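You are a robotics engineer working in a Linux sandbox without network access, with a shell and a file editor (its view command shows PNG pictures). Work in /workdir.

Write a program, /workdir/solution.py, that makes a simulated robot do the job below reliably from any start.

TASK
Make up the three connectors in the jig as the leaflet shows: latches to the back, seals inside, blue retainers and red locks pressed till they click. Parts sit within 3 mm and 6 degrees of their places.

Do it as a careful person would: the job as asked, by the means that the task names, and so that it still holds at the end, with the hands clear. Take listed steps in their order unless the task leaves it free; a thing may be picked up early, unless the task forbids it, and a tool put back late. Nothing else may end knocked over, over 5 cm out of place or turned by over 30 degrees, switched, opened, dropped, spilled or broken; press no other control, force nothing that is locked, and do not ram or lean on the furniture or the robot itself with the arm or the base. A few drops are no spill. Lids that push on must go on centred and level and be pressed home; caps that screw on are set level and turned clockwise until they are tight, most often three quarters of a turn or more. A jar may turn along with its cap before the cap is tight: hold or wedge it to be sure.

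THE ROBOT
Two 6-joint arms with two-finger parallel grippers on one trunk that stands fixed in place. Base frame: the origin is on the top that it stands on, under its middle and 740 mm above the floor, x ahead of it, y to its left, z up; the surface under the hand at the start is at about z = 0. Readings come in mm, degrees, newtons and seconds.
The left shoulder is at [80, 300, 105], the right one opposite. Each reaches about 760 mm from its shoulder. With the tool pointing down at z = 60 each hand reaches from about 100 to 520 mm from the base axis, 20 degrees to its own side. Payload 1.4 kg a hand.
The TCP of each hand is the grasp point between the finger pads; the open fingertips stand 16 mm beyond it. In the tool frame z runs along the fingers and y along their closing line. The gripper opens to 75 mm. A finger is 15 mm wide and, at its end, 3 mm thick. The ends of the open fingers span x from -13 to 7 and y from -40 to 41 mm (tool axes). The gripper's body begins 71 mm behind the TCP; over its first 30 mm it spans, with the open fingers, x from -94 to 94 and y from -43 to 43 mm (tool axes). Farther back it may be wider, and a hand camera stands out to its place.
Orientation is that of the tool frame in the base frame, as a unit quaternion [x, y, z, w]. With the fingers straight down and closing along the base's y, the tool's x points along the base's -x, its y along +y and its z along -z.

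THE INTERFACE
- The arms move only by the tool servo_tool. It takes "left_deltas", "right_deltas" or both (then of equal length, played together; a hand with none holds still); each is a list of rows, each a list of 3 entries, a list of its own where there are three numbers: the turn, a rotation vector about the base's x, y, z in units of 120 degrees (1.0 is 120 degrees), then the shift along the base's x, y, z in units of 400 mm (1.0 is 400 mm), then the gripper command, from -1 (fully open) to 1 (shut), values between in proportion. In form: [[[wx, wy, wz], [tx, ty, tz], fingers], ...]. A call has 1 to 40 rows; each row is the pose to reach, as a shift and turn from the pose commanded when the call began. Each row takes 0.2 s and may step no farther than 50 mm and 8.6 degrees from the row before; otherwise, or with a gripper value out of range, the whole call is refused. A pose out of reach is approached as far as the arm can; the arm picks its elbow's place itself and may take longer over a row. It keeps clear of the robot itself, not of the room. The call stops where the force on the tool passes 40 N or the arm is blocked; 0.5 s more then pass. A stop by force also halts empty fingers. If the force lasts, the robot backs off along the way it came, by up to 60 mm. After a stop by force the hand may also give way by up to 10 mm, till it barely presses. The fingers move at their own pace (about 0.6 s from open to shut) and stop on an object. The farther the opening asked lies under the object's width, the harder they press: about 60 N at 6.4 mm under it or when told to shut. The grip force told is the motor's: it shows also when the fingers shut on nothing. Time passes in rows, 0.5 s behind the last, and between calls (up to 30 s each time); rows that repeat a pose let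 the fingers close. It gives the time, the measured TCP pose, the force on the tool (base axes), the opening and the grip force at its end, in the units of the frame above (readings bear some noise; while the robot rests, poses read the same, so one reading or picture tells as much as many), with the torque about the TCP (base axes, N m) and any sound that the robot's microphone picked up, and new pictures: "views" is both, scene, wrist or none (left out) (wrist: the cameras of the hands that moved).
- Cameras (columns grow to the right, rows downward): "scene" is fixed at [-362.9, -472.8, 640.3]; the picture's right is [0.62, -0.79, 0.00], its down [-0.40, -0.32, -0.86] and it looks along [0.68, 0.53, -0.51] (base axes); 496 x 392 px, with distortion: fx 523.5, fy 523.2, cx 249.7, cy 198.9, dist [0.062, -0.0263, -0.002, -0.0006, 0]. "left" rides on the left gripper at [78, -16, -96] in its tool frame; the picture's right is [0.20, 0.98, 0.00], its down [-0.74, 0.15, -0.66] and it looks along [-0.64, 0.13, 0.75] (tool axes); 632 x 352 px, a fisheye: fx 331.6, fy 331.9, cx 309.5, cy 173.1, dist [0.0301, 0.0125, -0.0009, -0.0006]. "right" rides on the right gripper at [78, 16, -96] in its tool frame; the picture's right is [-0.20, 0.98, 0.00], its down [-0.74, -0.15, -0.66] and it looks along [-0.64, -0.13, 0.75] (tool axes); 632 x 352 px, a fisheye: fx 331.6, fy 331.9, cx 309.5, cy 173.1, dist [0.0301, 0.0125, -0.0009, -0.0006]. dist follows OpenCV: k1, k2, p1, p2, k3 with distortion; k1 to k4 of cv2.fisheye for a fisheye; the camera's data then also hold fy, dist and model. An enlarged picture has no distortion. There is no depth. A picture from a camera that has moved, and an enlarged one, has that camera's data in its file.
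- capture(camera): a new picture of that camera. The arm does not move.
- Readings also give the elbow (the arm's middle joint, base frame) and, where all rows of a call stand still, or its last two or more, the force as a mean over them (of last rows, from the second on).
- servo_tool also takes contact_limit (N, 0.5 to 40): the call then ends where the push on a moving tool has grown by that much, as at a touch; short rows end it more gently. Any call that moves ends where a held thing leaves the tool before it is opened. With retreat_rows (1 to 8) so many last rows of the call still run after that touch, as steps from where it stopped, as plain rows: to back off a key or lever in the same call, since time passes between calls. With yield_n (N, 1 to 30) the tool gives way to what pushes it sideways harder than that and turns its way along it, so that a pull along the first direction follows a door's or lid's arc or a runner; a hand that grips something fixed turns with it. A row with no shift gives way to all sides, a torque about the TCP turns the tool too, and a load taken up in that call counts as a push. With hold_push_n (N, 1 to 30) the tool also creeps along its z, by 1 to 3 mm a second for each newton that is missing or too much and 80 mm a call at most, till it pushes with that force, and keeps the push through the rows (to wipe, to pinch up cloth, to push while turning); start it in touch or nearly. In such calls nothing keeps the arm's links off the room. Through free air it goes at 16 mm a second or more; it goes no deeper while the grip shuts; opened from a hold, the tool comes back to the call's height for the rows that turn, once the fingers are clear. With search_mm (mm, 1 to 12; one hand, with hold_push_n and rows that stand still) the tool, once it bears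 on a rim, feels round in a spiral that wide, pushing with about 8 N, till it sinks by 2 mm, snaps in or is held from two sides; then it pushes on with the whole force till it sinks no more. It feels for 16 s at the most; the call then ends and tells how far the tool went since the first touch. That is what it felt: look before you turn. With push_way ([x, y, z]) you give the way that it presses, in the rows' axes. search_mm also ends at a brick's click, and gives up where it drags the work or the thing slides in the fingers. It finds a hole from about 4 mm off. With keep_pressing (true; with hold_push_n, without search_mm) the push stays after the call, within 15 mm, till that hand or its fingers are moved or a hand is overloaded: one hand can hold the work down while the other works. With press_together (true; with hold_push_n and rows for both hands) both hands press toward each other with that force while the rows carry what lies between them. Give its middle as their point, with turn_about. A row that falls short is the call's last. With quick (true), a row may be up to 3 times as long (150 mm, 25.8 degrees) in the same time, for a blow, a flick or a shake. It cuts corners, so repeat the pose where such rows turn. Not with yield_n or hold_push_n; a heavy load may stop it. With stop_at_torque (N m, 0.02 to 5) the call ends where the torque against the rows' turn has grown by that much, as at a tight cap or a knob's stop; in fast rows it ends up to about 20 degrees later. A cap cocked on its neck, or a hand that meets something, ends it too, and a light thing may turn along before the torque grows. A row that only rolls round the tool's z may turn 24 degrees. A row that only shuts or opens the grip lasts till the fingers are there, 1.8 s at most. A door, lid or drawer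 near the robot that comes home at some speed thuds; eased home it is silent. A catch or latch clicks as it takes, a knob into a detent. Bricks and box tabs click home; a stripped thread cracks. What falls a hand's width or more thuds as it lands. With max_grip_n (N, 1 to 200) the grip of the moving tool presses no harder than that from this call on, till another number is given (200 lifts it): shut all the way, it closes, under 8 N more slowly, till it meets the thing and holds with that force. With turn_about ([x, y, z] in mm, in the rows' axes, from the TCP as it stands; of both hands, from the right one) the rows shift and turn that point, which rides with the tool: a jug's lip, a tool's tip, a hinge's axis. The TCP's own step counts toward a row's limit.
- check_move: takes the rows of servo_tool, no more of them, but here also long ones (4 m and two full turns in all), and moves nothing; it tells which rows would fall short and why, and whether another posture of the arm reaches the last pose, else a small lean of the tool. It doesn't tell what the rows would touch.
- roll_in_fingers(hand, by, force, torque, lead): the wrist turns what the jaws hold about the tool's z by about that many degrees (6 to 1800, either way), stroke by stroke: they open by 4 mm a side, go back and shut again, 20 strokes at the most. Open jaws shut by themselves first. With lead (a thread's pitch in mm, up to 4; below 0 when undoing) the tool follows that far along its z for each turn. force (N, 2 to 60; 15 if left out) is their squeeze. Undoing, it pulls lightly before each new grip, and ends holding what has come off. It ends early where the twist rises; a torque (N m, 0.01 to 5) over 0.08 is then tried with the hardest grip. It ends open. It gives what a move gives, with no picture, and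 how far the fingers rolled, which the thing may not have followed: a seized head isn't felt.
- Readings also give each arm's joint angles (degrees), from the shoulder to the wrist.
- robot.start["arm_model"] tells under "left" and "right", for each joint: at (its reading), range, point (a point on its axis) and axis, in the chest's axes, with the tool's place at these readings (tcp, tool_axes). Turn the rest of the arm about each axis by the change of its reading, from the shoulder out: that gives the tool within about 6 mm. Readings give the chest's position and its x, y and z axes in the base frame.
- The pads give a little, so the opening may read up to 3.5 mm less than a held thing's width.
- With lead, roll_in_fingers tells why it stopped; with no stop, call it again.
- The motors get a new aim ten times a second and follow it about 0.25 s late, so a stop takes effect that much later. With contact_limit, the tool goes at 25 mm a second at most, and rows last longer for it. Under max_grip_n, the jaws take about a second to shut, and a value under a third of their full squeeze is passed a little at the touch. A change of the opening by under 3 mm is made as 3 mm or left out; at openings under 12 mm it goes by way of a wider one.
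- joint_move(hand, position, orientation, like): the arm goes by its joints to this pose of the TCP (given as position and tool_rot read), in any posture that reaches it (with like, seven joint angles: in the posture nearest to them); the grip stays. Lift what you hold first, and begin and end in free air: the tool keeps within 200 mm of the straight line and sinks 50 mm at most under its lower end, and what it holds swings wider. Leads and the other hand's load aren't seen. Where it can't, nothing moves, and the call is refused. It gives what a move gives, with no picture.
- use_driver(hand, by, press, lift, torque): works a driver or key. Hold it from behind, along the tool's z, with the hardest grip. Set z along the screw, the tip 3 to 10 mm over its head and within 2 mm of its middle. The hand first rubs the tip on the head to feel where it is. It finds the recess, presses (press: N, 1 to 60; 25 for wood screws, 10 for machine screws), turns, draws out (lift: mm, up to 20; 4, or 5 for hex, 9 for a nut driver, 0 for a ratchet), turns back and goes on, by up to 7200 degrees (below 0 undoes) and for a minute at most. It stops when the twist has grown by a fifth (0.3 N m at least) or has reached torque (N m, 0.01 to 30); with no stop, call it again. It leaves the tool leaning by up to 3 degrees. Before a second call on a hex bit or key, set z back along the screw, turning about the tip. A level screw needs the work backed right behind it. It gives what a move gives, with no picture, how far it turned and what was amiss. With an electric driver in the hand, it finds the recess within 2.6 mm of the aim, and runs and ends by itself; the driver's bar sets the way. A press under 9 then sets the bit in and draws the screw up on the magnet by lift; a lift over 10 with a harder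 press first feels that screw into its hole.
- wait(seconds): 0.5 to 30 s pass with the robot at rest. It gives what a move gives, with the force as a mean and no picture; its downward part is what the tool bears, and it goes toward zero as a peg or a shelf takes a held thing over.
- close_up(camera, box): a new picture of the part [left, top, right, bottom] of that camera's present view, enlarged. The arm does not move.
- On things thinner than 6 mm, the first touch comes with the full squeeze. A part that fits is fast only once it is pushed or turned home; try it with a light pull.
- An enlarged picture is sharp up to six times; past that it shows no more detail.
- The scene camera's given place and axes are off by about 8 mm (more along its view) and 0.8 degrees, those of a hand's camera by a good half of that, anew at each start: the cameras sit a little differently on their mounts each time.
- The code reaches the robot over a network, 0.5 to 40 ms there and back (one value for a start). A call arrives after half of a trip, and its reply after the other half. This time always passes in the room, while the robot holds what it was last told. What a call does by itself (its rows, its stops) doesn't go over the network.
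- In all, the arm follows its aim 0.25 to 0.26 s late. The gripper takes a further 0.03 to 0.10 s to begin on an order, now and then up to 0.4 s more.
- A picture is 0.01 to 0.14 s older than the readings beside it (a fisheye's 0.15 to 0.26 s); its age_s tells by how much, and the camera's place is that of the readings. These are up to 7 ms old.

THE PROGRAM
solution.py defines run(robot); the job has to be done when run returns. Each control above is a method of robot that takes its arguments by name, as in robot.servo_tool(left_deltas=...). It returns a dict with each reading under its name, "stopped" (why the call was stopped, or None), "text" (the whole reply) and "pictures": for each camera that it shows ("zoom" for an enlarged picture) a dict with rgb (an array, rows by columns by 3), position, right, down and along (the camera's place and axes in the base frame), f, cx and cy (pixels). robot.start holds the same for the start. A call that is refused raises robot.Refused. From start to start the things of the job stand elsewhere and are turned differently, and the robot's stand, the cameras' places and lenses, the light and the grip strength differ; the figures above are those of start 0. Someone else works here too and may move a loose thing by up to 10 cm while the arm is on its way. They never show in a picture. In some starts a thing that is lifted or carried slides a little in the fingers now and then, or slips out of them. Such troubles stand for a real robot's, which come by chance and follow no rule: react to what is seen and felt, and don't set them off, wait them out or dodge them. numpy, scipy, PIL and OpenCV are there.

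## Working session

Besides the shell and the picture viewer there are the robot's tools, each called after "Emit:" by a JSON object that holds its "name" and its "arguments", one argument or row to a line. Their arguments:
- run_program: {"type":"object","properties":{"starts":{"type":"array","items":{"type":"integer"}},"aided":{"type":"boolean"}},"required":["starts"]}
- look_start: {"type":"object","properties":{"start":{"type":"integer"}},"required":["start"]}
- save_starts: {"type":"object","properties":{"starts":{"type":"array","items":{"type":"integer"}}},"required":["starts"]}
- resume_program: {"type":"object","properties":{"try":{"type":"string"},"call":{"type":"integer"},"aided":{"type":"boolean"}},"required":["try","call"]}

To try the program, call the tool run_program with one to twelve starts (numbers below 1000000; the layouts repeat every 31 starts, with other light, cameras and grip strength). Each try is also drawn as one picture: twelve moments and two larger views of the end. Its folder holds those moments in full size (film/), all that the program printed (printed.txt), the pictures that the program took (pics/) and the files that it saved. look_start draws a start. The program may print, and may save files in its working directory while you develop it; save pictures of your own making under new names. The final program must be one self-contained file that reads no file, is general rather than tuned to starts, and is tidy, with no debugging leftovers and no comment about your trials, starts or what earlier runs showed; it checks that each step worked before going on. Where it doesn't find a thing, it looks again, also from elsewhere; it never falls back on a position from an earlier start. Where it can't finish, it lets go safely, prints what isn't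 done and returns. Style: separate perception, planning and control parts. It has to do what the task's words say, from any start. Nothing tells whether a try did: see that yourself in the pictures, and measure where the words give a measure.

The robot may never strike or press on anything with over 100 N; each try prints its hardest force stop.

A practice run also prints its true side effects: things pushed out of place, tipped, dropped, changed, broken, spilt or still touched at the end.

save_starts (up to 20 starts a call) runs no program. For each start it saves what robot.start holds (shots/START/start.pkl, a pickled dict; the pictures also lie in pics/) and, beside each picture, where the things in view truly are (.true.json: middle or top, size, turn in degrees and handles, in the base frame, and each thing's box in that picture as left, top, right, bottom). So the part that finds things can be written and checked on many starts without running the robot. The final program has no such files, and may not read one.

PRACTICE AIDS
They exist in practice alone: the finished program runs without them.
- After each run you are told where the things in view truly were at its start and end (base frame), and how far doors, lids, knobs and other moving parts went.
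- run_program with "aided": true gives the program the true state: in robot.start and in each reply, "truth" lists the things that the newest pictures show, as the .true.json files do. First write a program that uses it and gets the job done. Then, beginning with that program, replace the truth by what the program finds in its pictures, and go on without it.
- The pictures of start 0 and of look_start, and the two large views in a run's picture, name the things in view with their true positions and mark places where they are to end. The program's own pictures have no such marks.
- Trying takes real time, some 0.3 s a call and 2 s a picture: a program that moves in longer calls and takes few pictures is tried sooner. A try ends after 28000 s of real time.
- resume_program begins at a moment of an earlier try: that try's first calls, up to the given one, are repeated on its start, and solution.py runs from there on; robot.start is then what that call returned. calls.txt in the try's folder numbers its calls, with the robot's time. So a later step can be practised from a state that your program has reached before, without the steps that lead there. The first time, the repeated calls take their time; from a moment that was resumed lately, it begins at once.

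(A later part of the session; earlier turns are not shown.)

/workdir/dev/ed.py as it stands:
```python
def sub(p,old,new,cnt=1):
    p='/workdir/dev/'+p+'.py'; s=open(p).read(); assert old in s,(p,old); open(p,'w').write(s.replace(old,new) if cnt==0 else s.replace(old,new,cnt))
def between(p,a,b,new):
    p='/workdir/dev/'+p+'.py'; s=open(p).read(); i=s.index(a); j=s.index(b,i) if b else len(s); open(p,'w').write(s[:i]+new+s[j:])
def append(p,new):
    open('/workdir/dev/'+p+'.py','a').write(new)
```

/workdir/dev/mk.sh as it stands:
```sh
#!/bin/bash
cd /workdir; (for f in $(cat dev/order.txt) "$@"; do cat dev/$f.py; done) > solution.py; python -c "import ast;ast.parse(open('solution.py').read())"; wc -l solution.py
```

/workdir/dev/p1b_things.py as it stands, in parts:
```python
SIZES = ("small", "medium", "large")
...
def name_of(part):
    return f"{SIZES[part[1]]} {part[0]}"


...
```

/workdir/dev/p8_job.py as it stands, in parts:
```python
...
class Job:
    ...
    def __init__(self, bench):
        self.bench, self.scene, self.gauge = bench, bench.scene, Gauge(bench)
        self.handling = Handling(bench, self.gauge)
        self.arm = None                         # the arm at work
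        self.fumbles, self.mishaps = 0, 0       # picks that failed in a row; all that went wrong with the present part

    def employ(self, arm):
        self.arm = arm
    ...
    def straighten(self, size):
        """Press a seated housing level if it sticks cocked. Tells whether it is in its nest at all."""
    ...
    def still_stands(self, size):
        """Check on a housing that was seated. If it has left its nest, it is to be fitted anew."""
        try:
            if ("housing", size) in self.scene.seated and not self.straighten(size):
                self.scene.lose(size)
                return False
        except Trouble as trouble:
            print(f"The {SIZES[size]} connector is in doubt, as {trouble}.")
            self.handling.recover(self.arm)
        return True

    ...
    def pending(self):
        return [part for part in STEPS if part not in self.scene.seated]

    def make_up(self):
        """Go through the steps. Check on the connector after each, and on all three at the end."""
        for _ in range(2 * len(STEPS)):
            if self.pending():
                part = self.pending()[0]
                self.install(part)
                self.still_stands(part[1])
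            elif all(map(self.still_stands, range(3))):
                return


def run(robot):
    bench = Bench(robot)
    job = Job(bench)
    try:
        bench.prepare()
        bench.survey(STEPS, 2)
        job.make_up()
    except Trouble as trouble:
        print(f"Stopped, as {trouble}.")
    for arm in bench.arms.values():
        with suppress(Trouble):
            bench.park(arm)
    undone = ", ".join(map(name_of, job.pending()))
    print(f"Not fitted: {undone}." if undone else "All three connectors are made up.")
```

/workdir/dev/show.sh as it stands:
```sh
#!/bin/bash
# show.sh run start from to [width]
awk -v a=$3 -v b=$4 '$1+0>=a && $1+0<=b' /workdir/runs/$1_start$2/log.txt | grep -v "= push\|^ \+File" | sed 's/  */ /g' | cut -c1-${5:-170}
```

```bash
cd /workdir; dev/show.sh 038 46 500 640 210 | grep -v "ov[0-9]* track jig\|in_hand\|< locate\|make_fast\|search\|survey" | cut -c1-260 | head -90
```

```text
 500 636.9 = set_fingers P [202. -43.6 10.9] F [-0.79, 0.9, 1.95] w 56.9 0.0
 501 638.8 = lift P [200.1 -43.3 45.9] F [-0.1, -0.1, -2.7] w 56.9 0.0
 502 640.4 = set_fingers P [199.7 -43.3 47.5] F [0.75, 0.0, -1.76] w 49.9 0.2
 502 640.4 > still_stands 2
 502 640.4 > nest_is_empty left 2
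 506 642.6 ov127 track housing2 Fit(0.74/116 <[273.6 70.2 15.7] yaw-91.6 z[ 0. -0.04 1. ]>)
 506 642.6 < nest_is_empty False
 506 642.6 < still_stands True
 506 642.6 > fetch (retainer, 2)
 506 642.6 > choose function (retainer, 2)
 506 642.6 < choose (right, G59, None)
 508 646.4 > calibrate right
 569 717.0 > pick right (retainer, 2)
 569 717.0 > come_over right (retainer, 2) <[203.6 -44.9 23. ] yaw179.7 z[-0. 0. -1.]> 59.10
 570 719.3 = set_fingers P [236.3 112.2 115.2] F [0.5, 1.69, 2.23] w 58.9 0.0
 573 721.7 ov137 track retainer2 Fit(1.00/145 <[204.8 -45.7 0.5] yaw89.9 z[ 0. -0. 1.]>)
 573 721.7 < come_over <[204.8 -45.7 0.5] yaw89.9 z[ 0. -0. 1.]>
 575 726.8 = settle [-0.35 -0.11 -0.31] [-0.22 0.02 -0.02] P [205. -45.9 23.4] F [0.4, 0.3, 2.0] w 58.9 0.1
 576 728.4 = descend [-0.01 0.1 0.46] [-0.1 -0.1 -0.02] P [205.4 -45.6 11. ] F [1.2, -0.7, 2.8] w 58.9 0.1
 577 728.4 ov138 track retainer2 Fit(0.94/213 <[202.8 -44.7 0.4] yaw90.7 z[ 0.02 -0.01 1. ]>)
 578 729.4 = relax P [205.4 -45.7 11.2] F [0.4, -1.0, 0.1] w 58.9 0.0
 579 731.8 = set_fingers P [205.4 -45.7 11.2] F [0.31, 0.1, 0.65] w 44.9 41.7
 580 733.9 = lift P [204.5 -47.4 50.5] F [0.6, -0.9, -2.5] w 44.9 42.0
 581 733.9 ov139 track retainer2 Fit(1.00/180 <[ 2.6 0.2 23.3] yaw89.1 z[-0.02 -0.01 -1. ]>)
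 581 733.9 < pick <[ 2.6 0.2 23.3] yaw89.1 z[-0.02 -0.01 -1. ]>
 581 733.9 truth ([205.0, -47.0, 46.0], 90.0, 1) ([282.0, 69.0, 33.0], -90.0, 7)
 581 733.9 > insert right (retainer, 2) <[ 2.6 0.2 23.3] yaw89.1 z[-0.02 -0.01 -1. ]>
 581 733.9 > carry right (retainer, 2) <[ 2.6 0.2 23.3] yaw89.1 z[-0.02 -0.01 -1. ]> (<[273.9 71.5 48.5] yaw-89.9 z[0. 0. 1.]>, <[273.9 71.5 48.5] yaw90.1 z[0. 0. 1.]>) 24
 585 744.0 < carry 0
 586 744.0 ov140 track retainer2 Fit(0.98/153 <[ 2.6 0.3 23.2] yaw89.0 z[-0.02 -0.02 -1. ]>)
 586 744.0 ov141 track housing2 Fit(0.90/206 <[271.2 70.7 15. ] yaw-89.5 z[ 0.02 -0.1 0.99]>)
 587 746.9 = settle [-0.16 -0.15 0.19] [ 0.25 0.08 -0.08] P [269.2 66.7 68.3] F [0.6, -1.3, 0.7] w 44.9 41.9
 588 746.9 ov142 track retainer2 Fit(0.98/150 <[ 2.8 0.4 23.1] yaw88.7 z[-0.02 -0.02 -1. ]>)
 588 746.9 ov143 track housing2 Fit(0.68/163 <[271.2 69.9 12.8] yaw-87.4 z[ 0.01 -0.02 1. ]>)
 589 748.1 ! servo_tool None ['right hand out of reach, approached as far as the arm can: row 2 (row 2: joint 6 at its end (1 is at the shoulder); short by 5.0 mm and 1.0 degrees)'] ['right hand out of reach, a
 589 748.1 # TROUBLE the right arm was stopped: out of reach
 589 748.1 > recover right
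 589 748.1 > clear_hand right 0
 590 749.7 = lift P [271.8 66. 112.9] F [-2.2, -5.4, -2.1] w 44.9 41.6
 591 751.6 = set_fingers P [271.8 66.1 113. ] F [-2.03, -5.47, -2.53] w 44.9 41.6
 591 751.6 > set_down right (retainer, 2) <[ 2.8 0.4 23.1] yaw88.7 z[-0.02 -0.02 -1. ]> <[234. -43.5 0. ] yaw-118.3 z[-0. -0. 1.]>
 591 751.6 > carry right (retainer, 2) <[ 2.8 0.4 23.1] yaw88.7 z[-0.02 -0.02 -1. ]> (<[234. -43.5 0. ] yaw-118.3 z[-0. -0. 1.]>) 42.00
 594 755.2 < carry 0
 595 755.2 ov144 track retainer2 Fit(0.98/181 <[ 2.6 0.4 23.2] yaw88.8 z[-0.02 -0.02 -1. ]>)
 596 757.5 = slide [-0.65 1.06 2.05] [ 0.21 -0.04 -0.29] P [231.3 -41.1 11.3] F [1.2, 0.3, 3.6] w 44.9 42.2
 596 757.5 > let_go right
 597 759.0 = set_fingers P [231.4 -40.7 11.1] F [0.5, 0.61, 2.39] w 56.9 0.1
 598 760.9 = lift P [230.3 -42.4 46.9] F [0.2, -0.7, -2.5] w 56.9 0.1
 599 762.4 = set_fingers P [231.1 -42.3 47.8] F [0.16, -1.3, -2.6] w 49.9 0.0
 599 762.4 > fetch (retainer, 2)
 599 762.4 > choose function (retainer, 2)
 599 762.4 < choose (right, G59, None)
 599 762.4 > pick right (retainer, 2)
 599 762.4 > come_over right (retainer, 2) <[233. -42.2 23. ] yaw-28.3 z[-0. -0. -1.]> 59.10
 600 773.3 = set_fingers P [231.2 -41.3 48.8] F [1.27, 0.52, -1.54] w 58.9 0.0
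 603 774.6 ov145 track retainer2 Fit(0.99/145 <[232.1 -43.2 -0.6] yaw-119.1 z[0.02 0.01 1. ]>)
 603 774.6 < come_over <[232.1 -43.2 -0.6] yaw-119.1 z[0.02 0.01 1. ]>
 604 777.3 = settle [0.35 0.83 0.82] [ 0.05 -0.18 0.12] P [232.3 -42. 23.9] F [1.2, 0.3, 2.6] w 58.9 0.0
 605 778.8 = descend [-0. 0.82 0.46] [ 0.16 -0.21 -0.01] P [231.9 -42. 9.8] F [0.9, 0.0, 2.3] w 58.9 0.0
 606 778.8 ov146 track retainer2 Fit(0.98/211 <[232. -43.5 -0. ] yaw-118.6 z[0.02 0.03 1. ]>)
 607 779.9 = relax P [231.7 -42.3 9.6] F [0.8, 0.5, 0.0] w 58.9 0.1
 608 782.2 = set_fingers P [231.8 -42.3 9.6] F [0.88, 1.6, 0.52] w 44.9 40.9
 609 784.4 = lift P [231.3 -44.6 49.4] F [-0.3, -1.0, -2.4] w 44.9 40.8
 610 784.4 ov147 track retainer2 Fit(0.98/179 <[ 1.2 0.2 22.3] yaw89.3 z[-0.01 -0.01 -1. ]>)
 610 784.4 < pick <[ 1.2 0.2 22.3] yaw89.3 z[-0.01 -0.01 -1. ]>
 610 784.4 truth ([234.0, -46.0, 47.0], -119.0, 1) ([282.0, 69.0, 33.0], -90.0, 7)
 610 784.4 > insert right (retainer, 2) <[ 1.2 0.2 22.3] yaw89.3 z[-0.01 -0.01 -1. ]>
 610 784.4 > carry right (retainer, 2) <[ 1.2 0.2 22.3] yaw89.3 z[-0.01 -0.01 -1. ]> (<[273.9 71.5 48.5] yaw-89.9 z[0. 0. 1.]>, <[273.9 71.5 48.5] yaw90.1 z[0. 0. 1.]>) 24
 613 787.8 < carry 0
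 614 787.8 ov148 track retainer2 Fit(0.98/151 <[ 1.3 0.2 22.2] yaw89.2 z[-0.01 -0.01 -1. ]>)
 614 787.8 ov149 track housing2 Fit(0.85/204 <[271. 70.1 14.6] yaw-88.9 z[ 0.01 -0.07 1. ]>)
 616 793.3 = settle [ 0.3 -0.48 0.35] [ 0.29 -0.02 -0.02] P [270.7 67. 67.1] F [1.3, -0.3, 1.5] w 44.9 40.8
 617 793.3 ov150 track retainer2 Fit(0.98/148 <[ 1.4 0.3 21.9] yaw89.0 z[-0.01 -0.02 -1. ]>)
 617 793.3 ov151 track housing2 Fit(0.69/171 <[271.1 70.1 13.5] yaw-88.1 z[ 0.01 -0.05 1. ]>)
 619 798.6 = settle [-0.42 -0.2 -0.47] [-0.03 0.09 -0.28] P [269.8 67.9 64.9] F [2.4, 2.9, 2.7] w 44.9 40.9
 620 798.6 ov152 track retainer2 Fit(0.99/148 <[ 1.5 0.3 21.9] yaw88.9 z[-0.01 -0.02 -1. ]>)
 620 798.6 ov153 track housing2 Fit(0.97/175 <[271.4 70.6 14. ] yaw-89.7 z[ 0.02 -0.11 0.99]>)
 622 804.0 = settle [ 0.14 -0.26 0.02] [ 0.27 0.05 -0.29] P [270.8 66.4 65.8] F [-0.9, -3.3, -0.2] w 44.9 40.9
 623 804.0 ov154 track retainer2 Fit(0.99/148 <[ 1.5 0.3 21.9] yaw88.9 z[-0.01 -0.02 -1. ]>)
 623 804.0 ov155 track housing2 Fit(0.68/169 <[271.2 70.1 13.2] yaw-87.4 z[ 0.01 -0.03 1. ]>)
 624 805.9 = descend [-0.12 -0.72 6.22] [ 0.85 -0.61 -0.76] P [270.2 68.6 58.9] F [-2.3, -4.3, 3.2] w 44.9 40.5
 626 809.1 = lift P [269.8 67.1 72.3] F [0.0, -1.5, -2.0] w 44.9 40.6
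 627 809.1 ov156 track retainer2 Fit(0.98/148 <[ 1.4 0.3 22. ] yaw88.9 z[-0.01 -0.02 -1. ]>)
 627 809.1 ov157 track housing2 Fit(0.91/168 <[272.1 71. 12.1] yaw-89.6 z[0.01 0. 1. ]>)
 628 811.8 = settle [-0.03 0.11 0.16] [ 0.21 -0.1 -0.06] P [271.3 71.3 64.3] F [-0.6, -3.6, 0.1] w 44.9 40.8
 629 811.8 ov158 track retainer2 Fit(0.99/148 <[ 1.4 0.3 22. ] yaw89.0 z[-0.01 -0.02 -1. ]>)
 629 811.8 ov159 track housing2 Fit(0.95/164 <[272. 70.2 12.2] yaw-89.6 z[0.01 0. 1. ]>)
 630 813.6 = descend [-0.57 1.42 2.74] [ 0.39 -0.24 -0.1 ] P [272. 72. 54.4] F [0.5, 1.2, 2.4] w 44.9 41.3
 635 820.1 ! servo_tool None ['heard: snap'] ['heard']
 636 823.2 > let_go right
```

```bash
cd /workdir; cat dev/p2_kin.py; sed -n '1,/^class Scene/p' dev/p5_plan.py
```

```text
# ======================================================================================== planning

LIFT = 42.0         # how high over a part the hand comes to look at it
LEEWAY = 5.0        # the least that a planned pose keeps from where the robot would refuse to go
PARKED = np.array([-35.0, -18.0, 113.0, 83.0, 90.0, 0.0])
LOOKOUTS = {"sideways": (-18, 113, 83, 90, -70), "backways": (-18, 113, 83, 90, 70),
            "ahead": (-12, 95, 83, 90, 0), "far": (12, 72, 83, 90, 0)}      # the joints after the first

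# The order of work, as the leaflet shows it: the housings, the large connector, then the other two side by side.
STEPS = ([("housing", size) for size in (2, 1, 0)] + [(kind, 2) for kind in ("seal", "retainer", "lock")]
         + list(product(("seal", "retainer", "lock"), (1, 0))))


class Chain:
    """The six turning joints of one arm."""
    JOINTS = [0, 1, 3, 4, 5, 6]

    def __init__(self, start, hand):
        model = start["arm_model"][hand]
        chest = pose(start["chest position"], np.array(start["chest axes"]).T)
        self.home = np.array(model["at"])[self.JOINTS]
        self.limits = np.array(model["range"])[self.JOINTS]
        self.points = apply(chest, np.array(model["point"])[self.JOINTS])
        self.axes = unit(np.array(model["axis"])[self.JOINTS] @ chest[:3, :3].T)
        self.tool = chest @ pose(model["tcp"], Rotation.from_matrix(np.array(model["tool_axes"]).T).as_matrix())
        self.mirror = -np.sign(self.axes[0, 2])
        self.cross = np.cross(np.eye(3)[None], self.axes[:, None])

    def links(self, joints):
        """How each link has moved from its place at the start."""
        angles = np.radians(joints - self.home)[:, None, None]
        rots = np.eye(3) + np.sin(angles) * self.cross + (1 - np.cos(angles)) * self.cross @ self.cross
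        frames, frame = [], np.eye(4)
        for rot, point in zip(rots, self.points):
            frame = frame @ pose(point - rot @ point, rot)
            frames.append(frame)
        return np.array(frames)

    def forward(self, joints):
        return self.links(joints)[-1] @ self.tool

    def jacobian(self, joints):
        """The tool's pose, and its shift and turn for a degree of each joint."""
        links = self.links(joints)
        tool = links[-1] @ self.tool
        axes = np.einsum("jab,jb->ja", links[:, :3, :3], self.axes)
        points = np.einsum("jab,jb->ja", links[:, :3, :3], self.points) + links[:, :3, 3]
        return tool, np.c_[np.radians(np.cross(axes, tool[:3, 3] - points)), axes].T

    def solve(self, goal, seed):
        """The joints near the seed that reach the goal, or None."""
        joints, gain = np.array(seed, float), np.array([1, 1, 1, 4, 4, 4.0])
        for _ in range(30):
            tool, jacobian = self.jacobian(joints)
            error = np.concatenate(difference(goal, tool)) * gain
            if length(error) < 0.01:
                return joints
            jacobian = jacobian * gain[:, None]
            step = np.linalg.solve(jacobian.T @ jacobian + 0.02 * np.eye(6), jacobian.T @ error)
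            joints += step * min(1.0, 25 / np.abs(step).max())
        return None


class ArmModel:
    """An arm as it truly is: its chain, its stand, the offsets of its joint readings and its camera's mount."""

    def __init__(self, start, hand):
        self.chain = Chain(start, hand)
        self.base = self.chain.points[0]
        self.given_mount = inverse(read_tool(start, hand)) @ View(start["pictures"][hand]).frame
        self.mount = self.camera_on_hand = self.given_mount
        self.offsets, self.stand = np.zeros(6), np.eye(4)
        neighbour = body_rods(Chain(start, "left" if hand == "right" else "right"), PARKED)
        self.fixed_rods = np.vstack([STAND_RODS, neighbour + 6 * np.eye(7)[6]])

    def camera(self, joints):
        return self.stand @ self.chain.forward(joints + self.offsets) @ self.mount

    def hand(self, joints):
        return self.camera(joints) @ inverse(self.camera_on_hand)

    def solve(self, hand, seed=None, margin=4.0):
        """The joint readings that put the fingers at a pose, at least a margin within their limits."""
        tool = inverse(self.stand) @ hand @ self.camera_on_hand @ inverse(self.mount)
        wrist = apply(tool, WRIST) - self.base
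        if np.hypot(*wrist[:2]) < 60 or length(wrist) > 610:
            return None
        if seed is None:
            roll = wrap(heading(tool[:3, 1]) - 90 - heading(wrist))
            seed = np.array([-heading(wrist) * self.chain.mirror, 20, 110, 50, 90, roll * self.chain.mirror])
        joints = self.chain.solve(tool, seed + self.offsets)
        if joints is None:
            return None
        joints = wrap(joints - self.offsets)
        return joints if self.freedom(joints) >= margin else None

    def freedom(self, joints):
        return float(np.minimum(joints - self.chain.limits[:, 0], self.chain.limits[:, 1] - joints).min())

    def balls(self, joints, opening, load=()):
        """Balls (x, y, z, radius) that cover the hand, the points of its load and, as the last nine, the forearm."""
        links = self.stand @ self.chain.links(joints + self.offsets)
        hand = links[-1] @ self.chain.tool @ self.mount @ inverse(self.camera_on_hand)
        points = np.einsum("jab,jb->ja", links[:, :3, :3], self.chain.points) + links[:, :3, 3]
        limb = np.vstack([np.linspace(points[2], points[3], 6), points[4:], apply(hand, WRIST * (1, 1, 0.7))])
        local = np.vstack([hand_balls(round(opening)), *(np.r_[point, 0.0] for point in load)])
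        return np.vstack([np.c_[apply(hand, local[:, :3]), local[:, 3]], np.c_[limb, np.full(len(limb), 46.0)]])

    def bulk(self, joints):
        """A few balls that cover the whole arm, for the other one to keep clear of."""
        forearm = self.balls(joints, WIDEST)[-9:]
        return np.vstack([np.linspace(np.r_[self.chain.points[1], 46.0], forearm[0], 5)[1:4], forearm])

    def leeway(self, joints, opening):
        """How far the hand is from where the robot would refuse to take it, to keep clear of itself."""
        rods, balls = np.vstack([body_rods(self.chain, joints), self.fixed_rods]), hand_skeleton(round(opening))
        offsets = apply(self.chain.forward(joints), balls[:, :3] * (1, self.chain.mirror, 1))[:, None] - rods[:, :3]
        spans = rods[:, 3:6] - rods[:, :3]
        shares = np.clip((offsets * spans).sum(axis=2) / (spans * spans).sum(axis=1), 0, 1)
        return float((np.linalg.norm(offsets - shares[..., None] * spans, axis=2) - rods[:, 6] - balls[:, 3:]).min())


def body_rods(chain, joints):
    """The rods round an arm's foot, shoulder and upper arm, in the base frame."""
    links, foot = chain.links(joints), chain.points[0] * (1, 1, 0)
    across, shoulder = links[0, :3, :3] @ chain.axes[1], apply(links[1], chain.points[1])
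    along = unit(apply(links[2], chain.points[2]) - shoulder)
    placed = ((FOOT_RODS, pose(foot)), (SHOULDER_RODS, pose(foot, np.array([np.cross(across, Z), across, Z]).T)),
              (UPPER_ARM_RODS, pose(shoulder, np.array([np.cross(across, along), across, along]).T)))
    return np.vstack([np.c_[apply(frame, rods[:, :3]), apply(frame, rods[:, 3:6]), rods[:, 6]]
                      for rods, frame in placed])


@lru_cache(maxsize=None)
def hand_skeleton(opening):
    """Balls along the rods of the hand."""
    finger = FINGER_RODS + np.r_[Y, Y, 0] * opening / 2
    rods = np.vstack([finger, finger * (1, -1, 1, 1, -1, 1, 1), PALM_RODS])
    return np.vstack(np.linspace(rods[:, [0, 1, 2, 6]], rods[:, 3:], 7))


def read_tool(reply, hand):
    return pose(reply[hand + "_position"], Rotation.from_quat(reply[hand + "_tool_rot"]).as_matrix())


def calibrate(model, sightings, jig, fixed):
    """Fit the joint offsets, the mount and the stand to sightings (joints, the jig in the camera's frame).

    The fingers are taken to be about where they were read at the start.
    Returns the jig's pose, which is fitted too unless it is fixed, and each sighting's misfit in mm.
    """
    def unpack(values):
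        model.offsets = values[:6]
        model.mount = nudged(model.camera_on_hand, values[6:9], values[9:12], FINGERTIP)
        model.stand = nudged(np.eye(4), spin=(*values[15:17], 0), about=model.base)
        model.stand[:3, 3] += model.chain.tool[:3, 3] + values[12:15] - model.hand(model.chain.home)[:3, 3]
        return pose((*(jig[:2, 3] + values[17:19]), PLATE_TOP), turn(Z, heading(jig[:3, 0]) + values[19]))

    def misfits(frame):
        return np.array([np.concatenate(difference(model.camera(joints) @ seen, frame)) * (1, 1, 1, 2.5, 2.5, 2.5)
                         for joints, seen in sightings])

    spread = np.r_[1.0, 1.0, 1.0, 3.0, 3.0, 5.0, np.full(3, 1.5), np.full(3, 0.6), 3.0, 3.0, 2.0, 0.6, 0.6,
                   np.array([40, 40, 10]) * (0.005 if fixed else 1)]
    result = least_squares(lambda values: np.r_[misfits(unpack(values)).ravel() / 0.6, values / spread],
                           np.zeros(20), loss="soft_l1", f_scale=2.0)
    frame = unpack(result.x)
    return jig if fixed else frame, np.linalg.norm(misfits(frame), axis=1)


@lru_cache(maxsize=None)
def hand_balls(opening):
    """Balls on the fingers, the gripper's body and the camera, in the hand's frame."""
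    balls = []
    for z in (15, 12, 9, 6, 2, -3, -9, -16, -25, -36, -48, -58):
        far = np.interp(-z, (-15, -2, 36, 54, 62), (-5, -16, -42, -75, -105))
        thick, radius = np.interp(-z, (-15, 11, 62), (2.5, 7.3, 29)), 1.0 + (15 - z) * 0.07
        for x in np.linspace(far + 0.5, 6.5, 2 + int((7 - far) / (3 + 2 * radius))):
            balls += [(x, side * (opening / 2 + y), z, radius) for side in (-1, 1) for y in (1.0, thick - 0.5)]
    balls += [(x, y, -82, 17) for x in range(-90, 1, 18) for y in (-32, -11, 11, 32)]
    balls += [(x, y, -100, 27) for x in (25, 55, 80) for y in (-20, 20)]
    return np.array(balls)


class Obstacles:
    """The table top and a set of boxes."""

    def __init__(self, placed, balls):
        boxes = [(frame @ pose((low + high) / 2), (high - low) / 2) for blocks, frame in placed for low, high in blocks]
        boxes += [(pose(ball[:3]), np.full(3, 0.85 * ball[3])) for ball in balls]
        self.centres = np.array([frame[:3, 3] for frame, _ in boxes])
        self.rots = np.array([frame[:3, :3] for frame, _ in boxes])
        self.halves = np.array([half for _, half in boxes])

    def distances(self, points, which=slice(None)):
        beyond = np.abs((points[None] - self.centres[which, None]) @ self.rots[which]) - self.halves[which, None]
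        return np.linalg.norm(np.maximum(beyond, 0), axis=2) + np.minimum(beyond.max(axis=2), 0)

    def clearance(self, balls, table=True):
        """The smallest gap that the balls leave, up to 30 mm."""
        near = self.distances(balls[::8, :3]).min(axis=1) < 130
        gaps = self.distances(balls[:, :3], near) - balls[:, 3]
        return float(min(gaps.min(initial=30.0), (balls[:, 2] - balls[:, 3]).min() if table else 30.0))


def joint_line(start, goal, step=2.0):
    return list(np.linspace(start, goal, 2 + int(np.abs(goal - start).max() / step)))


def folded(swing):
    """The joints of a posture with the hand high up and near its own base."""
    return np.r_[swing, PARKED[1:]]


def withdrawn(model, hand, height):
    """A pose of the hand, raised by a height. Close to the robot's body it goes along its own axis."""
    cramped = min(length(hand[:2, 3] - model.base[:2]), length(hand[:2, 3]) + 30) < 170 and hand[2, 2] < -0.7
    return nudged(hand, height * (hand[:3, 2] / hand[2, 2] if cramped else Z))


def routes(model, start, goal, clearance, rng, margin=14.0):
    """Yield lists of postures from start to goal between which the arm stays clear.

    clearance gives several gaps. Each has to reach the margin, or to grow toward it from an end where it is less.
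    """
    def ladder(joints):
        """The postures above one, as far up as that gains room."""
        rungs, gaps = [joints], [clearance(joints)]
        while len(rungs) < 10 and gaps[-1].min() < margin + 6:
            above = model.solve(withdrawn(model, model.hand(rungs[-1]), 10), rungs[-1], margin=1)
            if above is None or (clearance(above) < np.minimum(gaps[0], 3) - 1).any():
                break
            rungs.append(above)
            gaps.append(clearance(above))
        return rungs[:1 + int(np.argmax(np.min(gaps, axis=1) - 0.5 * np.arange(len(gaps))))]

    def free(joints):
        needs = [least + 0.3 * np.abs(joints - end).max() for least, end in zip(margins, ends)]
        return (clearance(joints) >= np.minimum(margin, np.minimum(*needs))).all()

    def drawn_in(joints, share):
        return joints + share * (folded(joints[0]) - joints) * (1, 1, 1, 1, 1, 0)

    up, down = [start], [goal]
    for attempt in range(-1, 200):
        if attempt == 0:
            up, down = ladder(start), ladder(goal)
        if attempt <= 0:
            ends = up[-1], down[-1]
            margins = [clearance(end) - 1.0 for end in ends]
        shares = [(0, 0.2, 0.5, 1)[max(attempt, 0)]] * 2 if attempt < 4 else rng.uniform(0, 1, 2)
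        vias = [drawn_in(end, share) for end, share in zip(ends, shares)]
        if attempt >= 4:
            cruise = rng.uniform((0, -22, -15, -25, -10, -110), (0, 10, 22, 3, 10, 110))
            vias[1:1] = [folded(end[0] + rng.uniform(-25, 25)) + cruise for end in ends][:attempt % 3]
        route = [ends[0], *vias, ends[1]]
        path = (joints for a, b in zip(route, route[1:]) for joints in joint_line(a, b, 2.5))
        if all(map(free, vias)) and all(map(free, path)):
            yield up[1:] + vias + down[::-1]


def viewpoints(model, target, distances, clearance, rng, count, margin):
    """Random clear postures from which the camera sees a point beyond the fingertips."""
    postures = []
    for _ in range(60 * count):
        rot = turn(rng.normal(0, 14, 3) * (1, 1, 0), 1.0) @ turn(Z, rng.uniform(0, 360)) @ DOWN
        sight = model.camera_on_hand[:3, :3] @ unit(np.array([rng.uniform(-0.15, 0.15), -0.27, 1.0]))
        origin = target - rot @ (model.camera_on_hand[:3, 3] + sight * rng.uniform(*distances))
        joints = model.solve(pose(origin, rot))
        if joints is not None and clearance(joints).min() >= margin:
            postures.append(joints)
            if len(postures) == count:
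                break
    return postures


class Scene:
```

```bash
cd /workdir/dev; cat > e9.py <<'EOF'
from ed import *
sub('p8_job','''        self.fumbles, self.mishaps = 0, 0       # picks that failed in a row; all that went wrong with the present part
''','''        self.fumbles, self.mishaps = 0, 0       # picks that failed in a row; all that went wrong with the present part
        self.doubts = {}                        # by size: why the last check on a connector came to no good end
''')
sub('p8_job','''        try:
            if ("housing", size) in self.scene.seated and not self.straighten(size):''','''        self.doubts.pop(size, None)
        try:
            if ("housing", size) in self.scene.seated and not self.straighten(size):''')
sub('p8_job','''            print(f"The {SIZES[size]} connector is in doubt, as {trouble}.")
''','''            self.doubts[size] = f"The {SIZES[size]} connector is in doubt, as {trouble}."
''')
sub('p8_job','''    def make_up(self):''','''    def shortcomings(self):
        return [f"The {name_of(part)} is not fitted." for part in self.pending()] + list(self.doubts.values())

    def make_up(self):''')
sub('p8_job','''    undone = ", ".join(map(name_of, job.pending()))
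    print(f"Not fitted: {undone}." if undone else "All three connectors are made up.")''','''    print("\\n".join(job.shortcomings()) or "All three connectors are made up.")''')
EOF
python e9.py; sed -n '/^class Grasp/,/^def plan_parking/p' p5_plan.py | grep -v "^$" | sed -n '1,/^class Access/p;/^def near_body/,$p'
```

```text
class Grasp:
    """The hand's pose in a part's frame, the width between the fingers there, and what speaks against it."""
    def __init__(self, frame, width, spare, cost):
        self.frame, self.width, self.opening, self.cost = frame, width, width + spare, cost
        self.closed = self      # the grasp as it is once the fingers have closed
    def lopsided(self, shift):
        """The same grasp begun with the hand to one side and wider open: one finger sweeps the part to the other."""
        spare = self.opening - self.width + 2 * abs(shift)
        grasp = Grasp(self.frame @ pose(shift * Y), self.width, spare, self.cost + abs(shift))
        grasp.closed = self
        return grasp
def tumbles_needed(kind, up):
    """How many quarter turns a part is from an attitude in which it can be taken to be put in."""
    return int(up[2] < 1 and up[1] == 0) if kind == "lock" else 1 - int(up[2])
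def grasps(part, frame, to_insert):
    """The ways to take a part that lies at a pose, either to insert it or only to move it."""
    def add(rot, on_part, on_hand, cost):
        found.append(Grasp(pose(on_part - rot @ on_hand, rot), width, spare, cost + 1.5 * (14 - spare)))
    kind, shape, up, found = part[0], shape_of(part), upward(frame), []
    if to_insert and tumbles_needed(kind, up):
        return found
    for closing, spare in product((X, -X, Y, -Y, Z, -Z), (14, 8)):
        if closing @ up:
            continue
        rot, width = np.array([np.cross(up, closing), closing, -up]).T, (shape.high - shape.low) @ np.abs(closing)
        point = CORES[kind] + closing * ((shape.middle - CORES[kind]) @ closing)
        point = point - up * min(4.0, point @ up - (shape.points @ up).min() - 2.5)
        cost = 0 if closing[0] else 10
        if not to_insert:
            for tilt, shift in [(tilt, 0) for tilt in (0, 10, -10, 20, -20, 33, -33, 40, -40)] + [(0, 5), (-10, 9)]:
                add(rot @ turn(Y, tilt), point + shift * rot[:, 0], (0.5 - np.sign(tilt) * 4.5, 0, 16),
                    cost + abs(tilt) + 15 * (abs(tilt) > 33) + 2 * shift)
        elif kind == "lock" and rot[2, 0] < 0:
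            for tilt in (28, 20):
                add(rot @ turn(Y, tilt), LOCK_HEAD, (-1.5, 0, 13.2), 28 - tilt)
        elif closing[0] and up[2] or kind == "housing":
            point[2] = {"housing": 22.0, "seal": 5.7, "retainer": PLUG + 1.5, "lock": LOCK_HEAD[2] - 3}[kind]
            add(rot, point, (0.5, 0, 16), cost)
    return found
def pinches(part, frame):
    """The ways to take a leaning part by its highest edge, with the fingers upright."""
    shape, found = shape_of(part), []
    for closing, depth in product((X, -X, Y, -Y), (6, 4.5, 3)):
        if abs(frame[2, :3] @ closing) < 0.2 and frame[2, :3] @ upward(frame) < 0.99:
            up = unit(frame[2, :3] - closing * (frame[2, :3] @ closing))
            rot, peak = np.array([np.cross(up, closing), closing, -up]).T, shape.points[(shape.points @ up).argmax()]
            point = peak + closing * ((shape.middle - peak) @ closing) - depth * up
            width = (shape.high - shape.low) @ np.abs(closing)
            found.append(Grasp(pose(point - rot @ (0.5, 0, 16), rot), width, 6, 90 - 5 * depth))
    return found
def tipped_attitudes(part, frame, grasp):
    """The attitudes, toward a better face, in which a part may be let go from a slanting grasp."""
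    slant, needed = grasp.frame[:3, 0] @ upward(frame), tumbles_needed(part[0], upward(frame))
    if not needed or abs(slant) < 0.3:
        return []
    turned = [levelled(frame[:3, :3]) @ turn(grasp.frame[:3, 1], -np.sign(slant) * angle)
              for angle in ((90, 82) if part[0] == "housing" else (90, 75, 62))]
    up = upward(turned[0])
    return turned if (up[1] != 0 if part[0] == "lock" else tumbles_needed(part[0], up) < needed) else []
def entry(part, held):
    """How deep a held part goes into its seat before the fingertips meet the housing or its retainer."""
    beyond_fingers = apply(inverse(held), TIP_CORNERS)[:, 2].min()
    return min(DEPTHS[part[0]], beyond_fingers - (9.5 if part[0] == "lock" else 0.3))
def twins(part):
    """The turns of a part that make no difference to it."""
    return [np.eye(4)] if part[0] == "housing" else [np.eye(4), pose(rot=turn(Z, 180))]
class Access:
def near_body(point, bases):
    return length(point[:2]) < 190 or min(length((point - base)[:2]) for base in bases) < 215
def cheapest(plans):
    """Of plans that each begin with their cost: the rest of the best one, or None."""
    plans = [plan for plan in plans if np.isfinite(plan[0])]
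    return min(plans, key=lambda plan: plan[0])[1:] if plans else None
class FetchPlanner:
    """Chooses the arm and the grasp for a part, and where to set it down first if it can't go straight in."""
    MOVE = 150      # what one more move of the part is reckoned to cost
    def __init__(self, scene, part, accesses):
        self.scene, self.part, self.accesses, self.known = scene, part, accesses, {}
        self.frame, self.seat, self.shape = scene.parts[part], scene.seat(part), shape_of(part)
        self.fitters = [name for name in accesses
                        if any(np.isfinite(self.at_seat(name, grasp)) for grasp in grasps(part, self.seat, True))]
    def at(self, name, place, grasp):
        """The cost of a grasp on the part at a place."""
        access, hand = self.accesses[name], place @ grasp.frame
        key = name, grasp.opening, tuple(hand.round(1).ravel())
            self.known[key] = access.discomfort(hand, grasp.opening)
            if place is self.frame and np.isfinite(self.known[key]):
                blindness = access.blindness(hand, apply(place, self.shape.points))
                self.known[key] += 60 * blindness ** 2 if access.closes(hand, grasp) else np.inf
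                if near_body(hand[:3, 3], self.scene.bases):
                    self.known[key] += access.discomfort(hand, grasp.width, tolerance=0.5)
    def at_seat(self, name, grasp):
        upright = grasps(self.part, self.seat, True)[0] if self.part[0] == "lock" else grasp
        return min(self.at(name, nudged(self.seat, 12 * Z) @ twin, upright) for twin in twins(self.part))
    def ways_in(self, place):
        """The ways (cost, arm, grasp) to take the part from a place straight to its seat."""
        for name, grasp in product(self.fitters, grasps(self.part, place, True)):
            if np.isfinite(self.at_seat(name, grasp)):
                yield self.at_seat(name, grasp) + grasp.cost + self.at(name, place, grasp), name, grasp
    def prospect(self, place):
        """What it will cost to get the part in once it lies at a place."""
        needed, choices = tumbles_needed(self.part[0], upward(place)), grasps(self.part, place, False)
        if needed:
            choices = [grasp for grasp in choices if tipped_attitudes(self.part, place, grasp)]
        direct = min((way[0] for way in self.ways_in(place)), default=np.inf)
        if np.isfinite(direct):
            return min(direct, self.MOVE - 1)
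        handy = any(np.isfinite(self.at(name, place, grasp))
                    for name, grasp in product(self.accesses if needed else self.fitters, choices))
        return self.MOVE * (2 * needed + (1 if handy else 2))
    def lifts(self):
        """The best ways (cost, arm, grasp, attitudes to let go in) to lift the part where it lies."""
        lifts, up, plain = [], upward(self.frame), grasps(self.part, self.frame, False)
        lopsided = [grasp.lopsided(share * (WIDEST - grasp.opening) / 2)
                    for grasp in plain for share in (0.5, -0.5, 1, -1)]
        for choices in (plain, pinches(self.part, self.frame), lopsided):
            for name, grasp in product(self.accesses, choices):
                tipped = tipped_attitudes(self.part, self.frame, grasp)
                bonus = 4 * self.MOVE + 100 * abs(grasp.frame[:3, 0] @ up) if tipped else 0
                cost = self.at(name, self.frame, grasp) + grasp.cost
                if np.isfinite(cost):
                    lifts.append((cost - bonus, name, grasp, tipped or [levelled(self.frame[:3, :3])]))
            if lifts:
                break
        return sorted(lifts, key=lambda lift: lift[0])[:6]
    def detour(self, spot, lifter):
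        """The cost of the way by a spot on the table."""
        def stretch(name):
            return max(0, length((spot - self.accesses[name].model.base)[:2]) - 350)
        return (30 + 0.03 * (length(spot - self.frame[:3, 3]) + length(spot - self.seat[:3, 3]))
                + 0.2 * (stretch(lifter) + min(map(stretch, self.fitters))))
    def plan(self):
        """The arm, the grasp and the place to set the part down (None: in its seat); None if there is no way."""
        def least():
            return min((plan[0] for plan in plans), default=np.inf)
        plans = [(*way, None) for way in self.ways_in(self.frame)]
        lifts = self.lifts() if self.fitters and least() > 30 else []
        if not lifts:
            return cheapest(plans)
        now = np.inf if np.isfinite(least()) else self.prospect(self.frame)
        lowest, lifter = lifts[0][:2]
        spots = sorted(free_spots(self.scene, self.accesses[lifter]), key=lambda spot: self.detour(spot, lifter))
        for tried, spot in enumerate(spots[:30]):
            detour = self.detour(spot, lifter)
            if least() < detour + lowest + 20 or tried > 11 and np.isfinite(least()):
                break
            for (cost, name, grasp, attitudes), yaw in product(lifts, range(0, 360, 30)):
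                for shortfall, rot in enumerate(attitudes):
                    place = clear_of_table(resting(self.shape, turn(Z, yaw) @ rot, spot), grasp.frame)
                    total = cost + detour + 5 * shortfall
                    total += self.at(name, place, grasp.closed) if total < least() else 0
                    if total < least():
                        prospect = self.prospect(resting(self.shape, levelled(place[:3, :3]), spot))
                        plans += [(total + 2 * prospect, name, grasp, place)] if prospect < now else []
        return cheapest(plans)
def plan_fetch(scene, part, accesses):
    return FetchPlanner(scene, part, accesses).plan()
def touch_pose(part, frame, rot, side):
    """The pose of the hand, turned so, that rests on top of a part, and the point that touches.
    It touches with the shut fingers (side 0), or with the wide open finger on one side of its y (1 or -1).
    """
    shape, up = shape_of(part), upward(frame)
    top = CORES[part[0]] + up * ((shape.points - CORES[part[0]]) @ up).max()
    tip = np.array([1.5 + np.clip(-40 * rot[2, 0], -5.5, 5.5), side * (WIDEST / 2 + 1.2), 16])
    return pose(apply(frame, top) - rot @ tip, rot), tip
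def drag_shifts(scene, part):
    """The best shifts (cost, shift) over the table that would bring a part into the open."""
    shape, shifts = shape_of(part), []
    index, share = shape.samples(3.0)
    points = apply(scene.parts[part], shape.a[index] + (shape.b - shape.a)[index] * share[:, None]) + 2.5 * Z
    obstacles = scene.obstacles((), part)
    for way in (turn(Z, angle) @ X for angle in range(0, 360, 15)):
        gaps = [obstacles.distances(points + way * distance).min() for distance in range(0, 65, 4)]
        for count in (6, 11, 16):
            end = points.mean(axis=0) + way * 4 * count
            nearest = min(length((end - base)[:2]) for base in scene.bases)
            cramped = max(0, 190 - length(end[:2])) + max(0, 215 - nearest) + max(0, nearest - 380)
            scraping = max(0, min(gaps[0], 2) - min(gaps[:count + 1]))
            cost = 20 * scraping + 3 * max(0, 14 - gaps[count]) + 0.5 * cramped + 0.4 * count
            shifts.append((cost, way * 4 * count))
    return sorted(shifts, key=lambda shift: shift[0])[:8]
def plan_drag(scene, part, accesses):
    """Choose how a fingertip draws a part into the open: the arm, the hand's turn, the side that touches, the shift."""
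    shape, frame = shape_of(part), scene.parts[part]
    if apply(frame, shape.points)[:, 2].min() > PLATE_TOP + NEST_RIM + 3:
        return None
    shifts, touches, plans = drag_shifts(scene, part), [], []
    for (name, access), yaw, tilt, (roll, side) in product(accesses.items(), range(0, 360, 20), (0, 20, -20, 35, -35),
                                                           ((0, 0), (20, 0), (-20, 0), (0, 1), (0, -1))):
        hand = touch_pose(part, frame, turn(Z, yaw) @ DOWN @ turn(Y, tilt) @ turn(X, roll), side)[0]
        cost = access.discomfort(hand, WIDEST * abs(side)) + 0.5 * np.hypot(tilt, roll) + 10 * abs(side)
        touches += [(cost, name, hand, side)] if np.isfinite(cost) else []
    for cost, name, hand, side in sorted(touches, key=lambda touch: touch[0])[:40]:
        access, opening = accesses[name], WIDEST * abs(side)
        cost += 40 * access.blindness(hand, apply(frame, shape.points))
        for drawback, shift in shifts:
            way = max(access.discomfort(nudged(hand, share * shift), opening) for share in (0.3, 0.6, 1))
            plans.append((cost + drawback + way, name, hand[:3, :3], side, shift))
    return cheapest(plans)
def free_spots(scene, access):
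    return [spot for spot in scene.spots
            if access.obstacles.distances(spot[None] + 10 * Z).min() > 45 and not near_body(spot, scene.bases)]
def clear_of_table(place, hand_on_part):
    """A held part's pose, raised as far as the fingertips need."""
    return nudged(place, max(0, 1.5 - apply(place @ hand_on_part, TIP_CORNERS)[:, 2].min()) * Z)
def lock_angle(held):
    """By how much a held lock's tongue points away from the fingers' line, toward the camera."""
    return float(np.degrees(np.arctan2(-held[0, 2], -held[2, 2])))
def swung(held, angle):
    """A lock's pose in the hand once it is swung to an angle. Its head creeps between the pads meanwhile."""
    change = angle - lock_angle(held)
    return nudged(held, 0.07 * change * X, change * Y, apply(held, LOCK_HEAD))
def swing_pose(edge, held, tilt, gap=0.0):
    """The hand's pose, tilted so, that has a held lock's tongue at an edge, whose y points away from the plate."""
    rot = turn(X, tilt) @ turn(Z, 90) @ DOWN
    return edge @ pose(np.array([0, gap + 1.75, -7.5]) - rot @ held[:3, 3], rot)
def swing_angle(edge, hand, held, most):
    """The angle to which a held lock must have swung if its tongue lies against an edge."""
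    def gap(angle):
        return abs((inverse(edge) @ hand @ swung(held, angle))[1, 3] - 1.75)
    return min(range(-20, int(most) + 1), key=gap)
def plan_swing(scene, part, held, access, opening):
    """Choose where on the edge of the jig's plate a lock is swung, and the hand's tilt at the outset."""
    angle, plans = lock_angle(held), []
    loose = [apply(frame, shape_of(other).middle) for other, frame in scene.parts.items()
             if other not in scene.seated | {part}]
    for x, (y, yaw) in product(np.linspace(-105, 115, 12), ((PLATE_BACK, 0), (PLATE_FRONT, 180))):
        edge = scene.jig @ pose((x, y, 0), turn(Z, yaw))
        crowding = sum(max(0, 50 - length(middle - apply(edge, 12 * Y))) for middle in loose)
        ending = access.discomfort(swing_pose(edge, swung(held, 0), 0, -2), opening, 25)
        cost = crowding + 0.02 * abs(x - NESTS[part[1]]) + ending
        for tilt in {float(np.clip(angle - lean, 0, 25)) for lean in (37, 50, 90)} if np.isfinite(cost) else ():
            outset = access.discomfort(swing_pose(edge, held, tilt, 4), opening, 25)
            plans.append((cost + outset - 0.4 * tilt, edge, tilt))
    return cheapest(plans)
def plan_parking(scene, part, held, hand, access, opening):
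```

```bash
cd /workdir; dev/mk.sh d_log
```

```text
2453 solution.py
```

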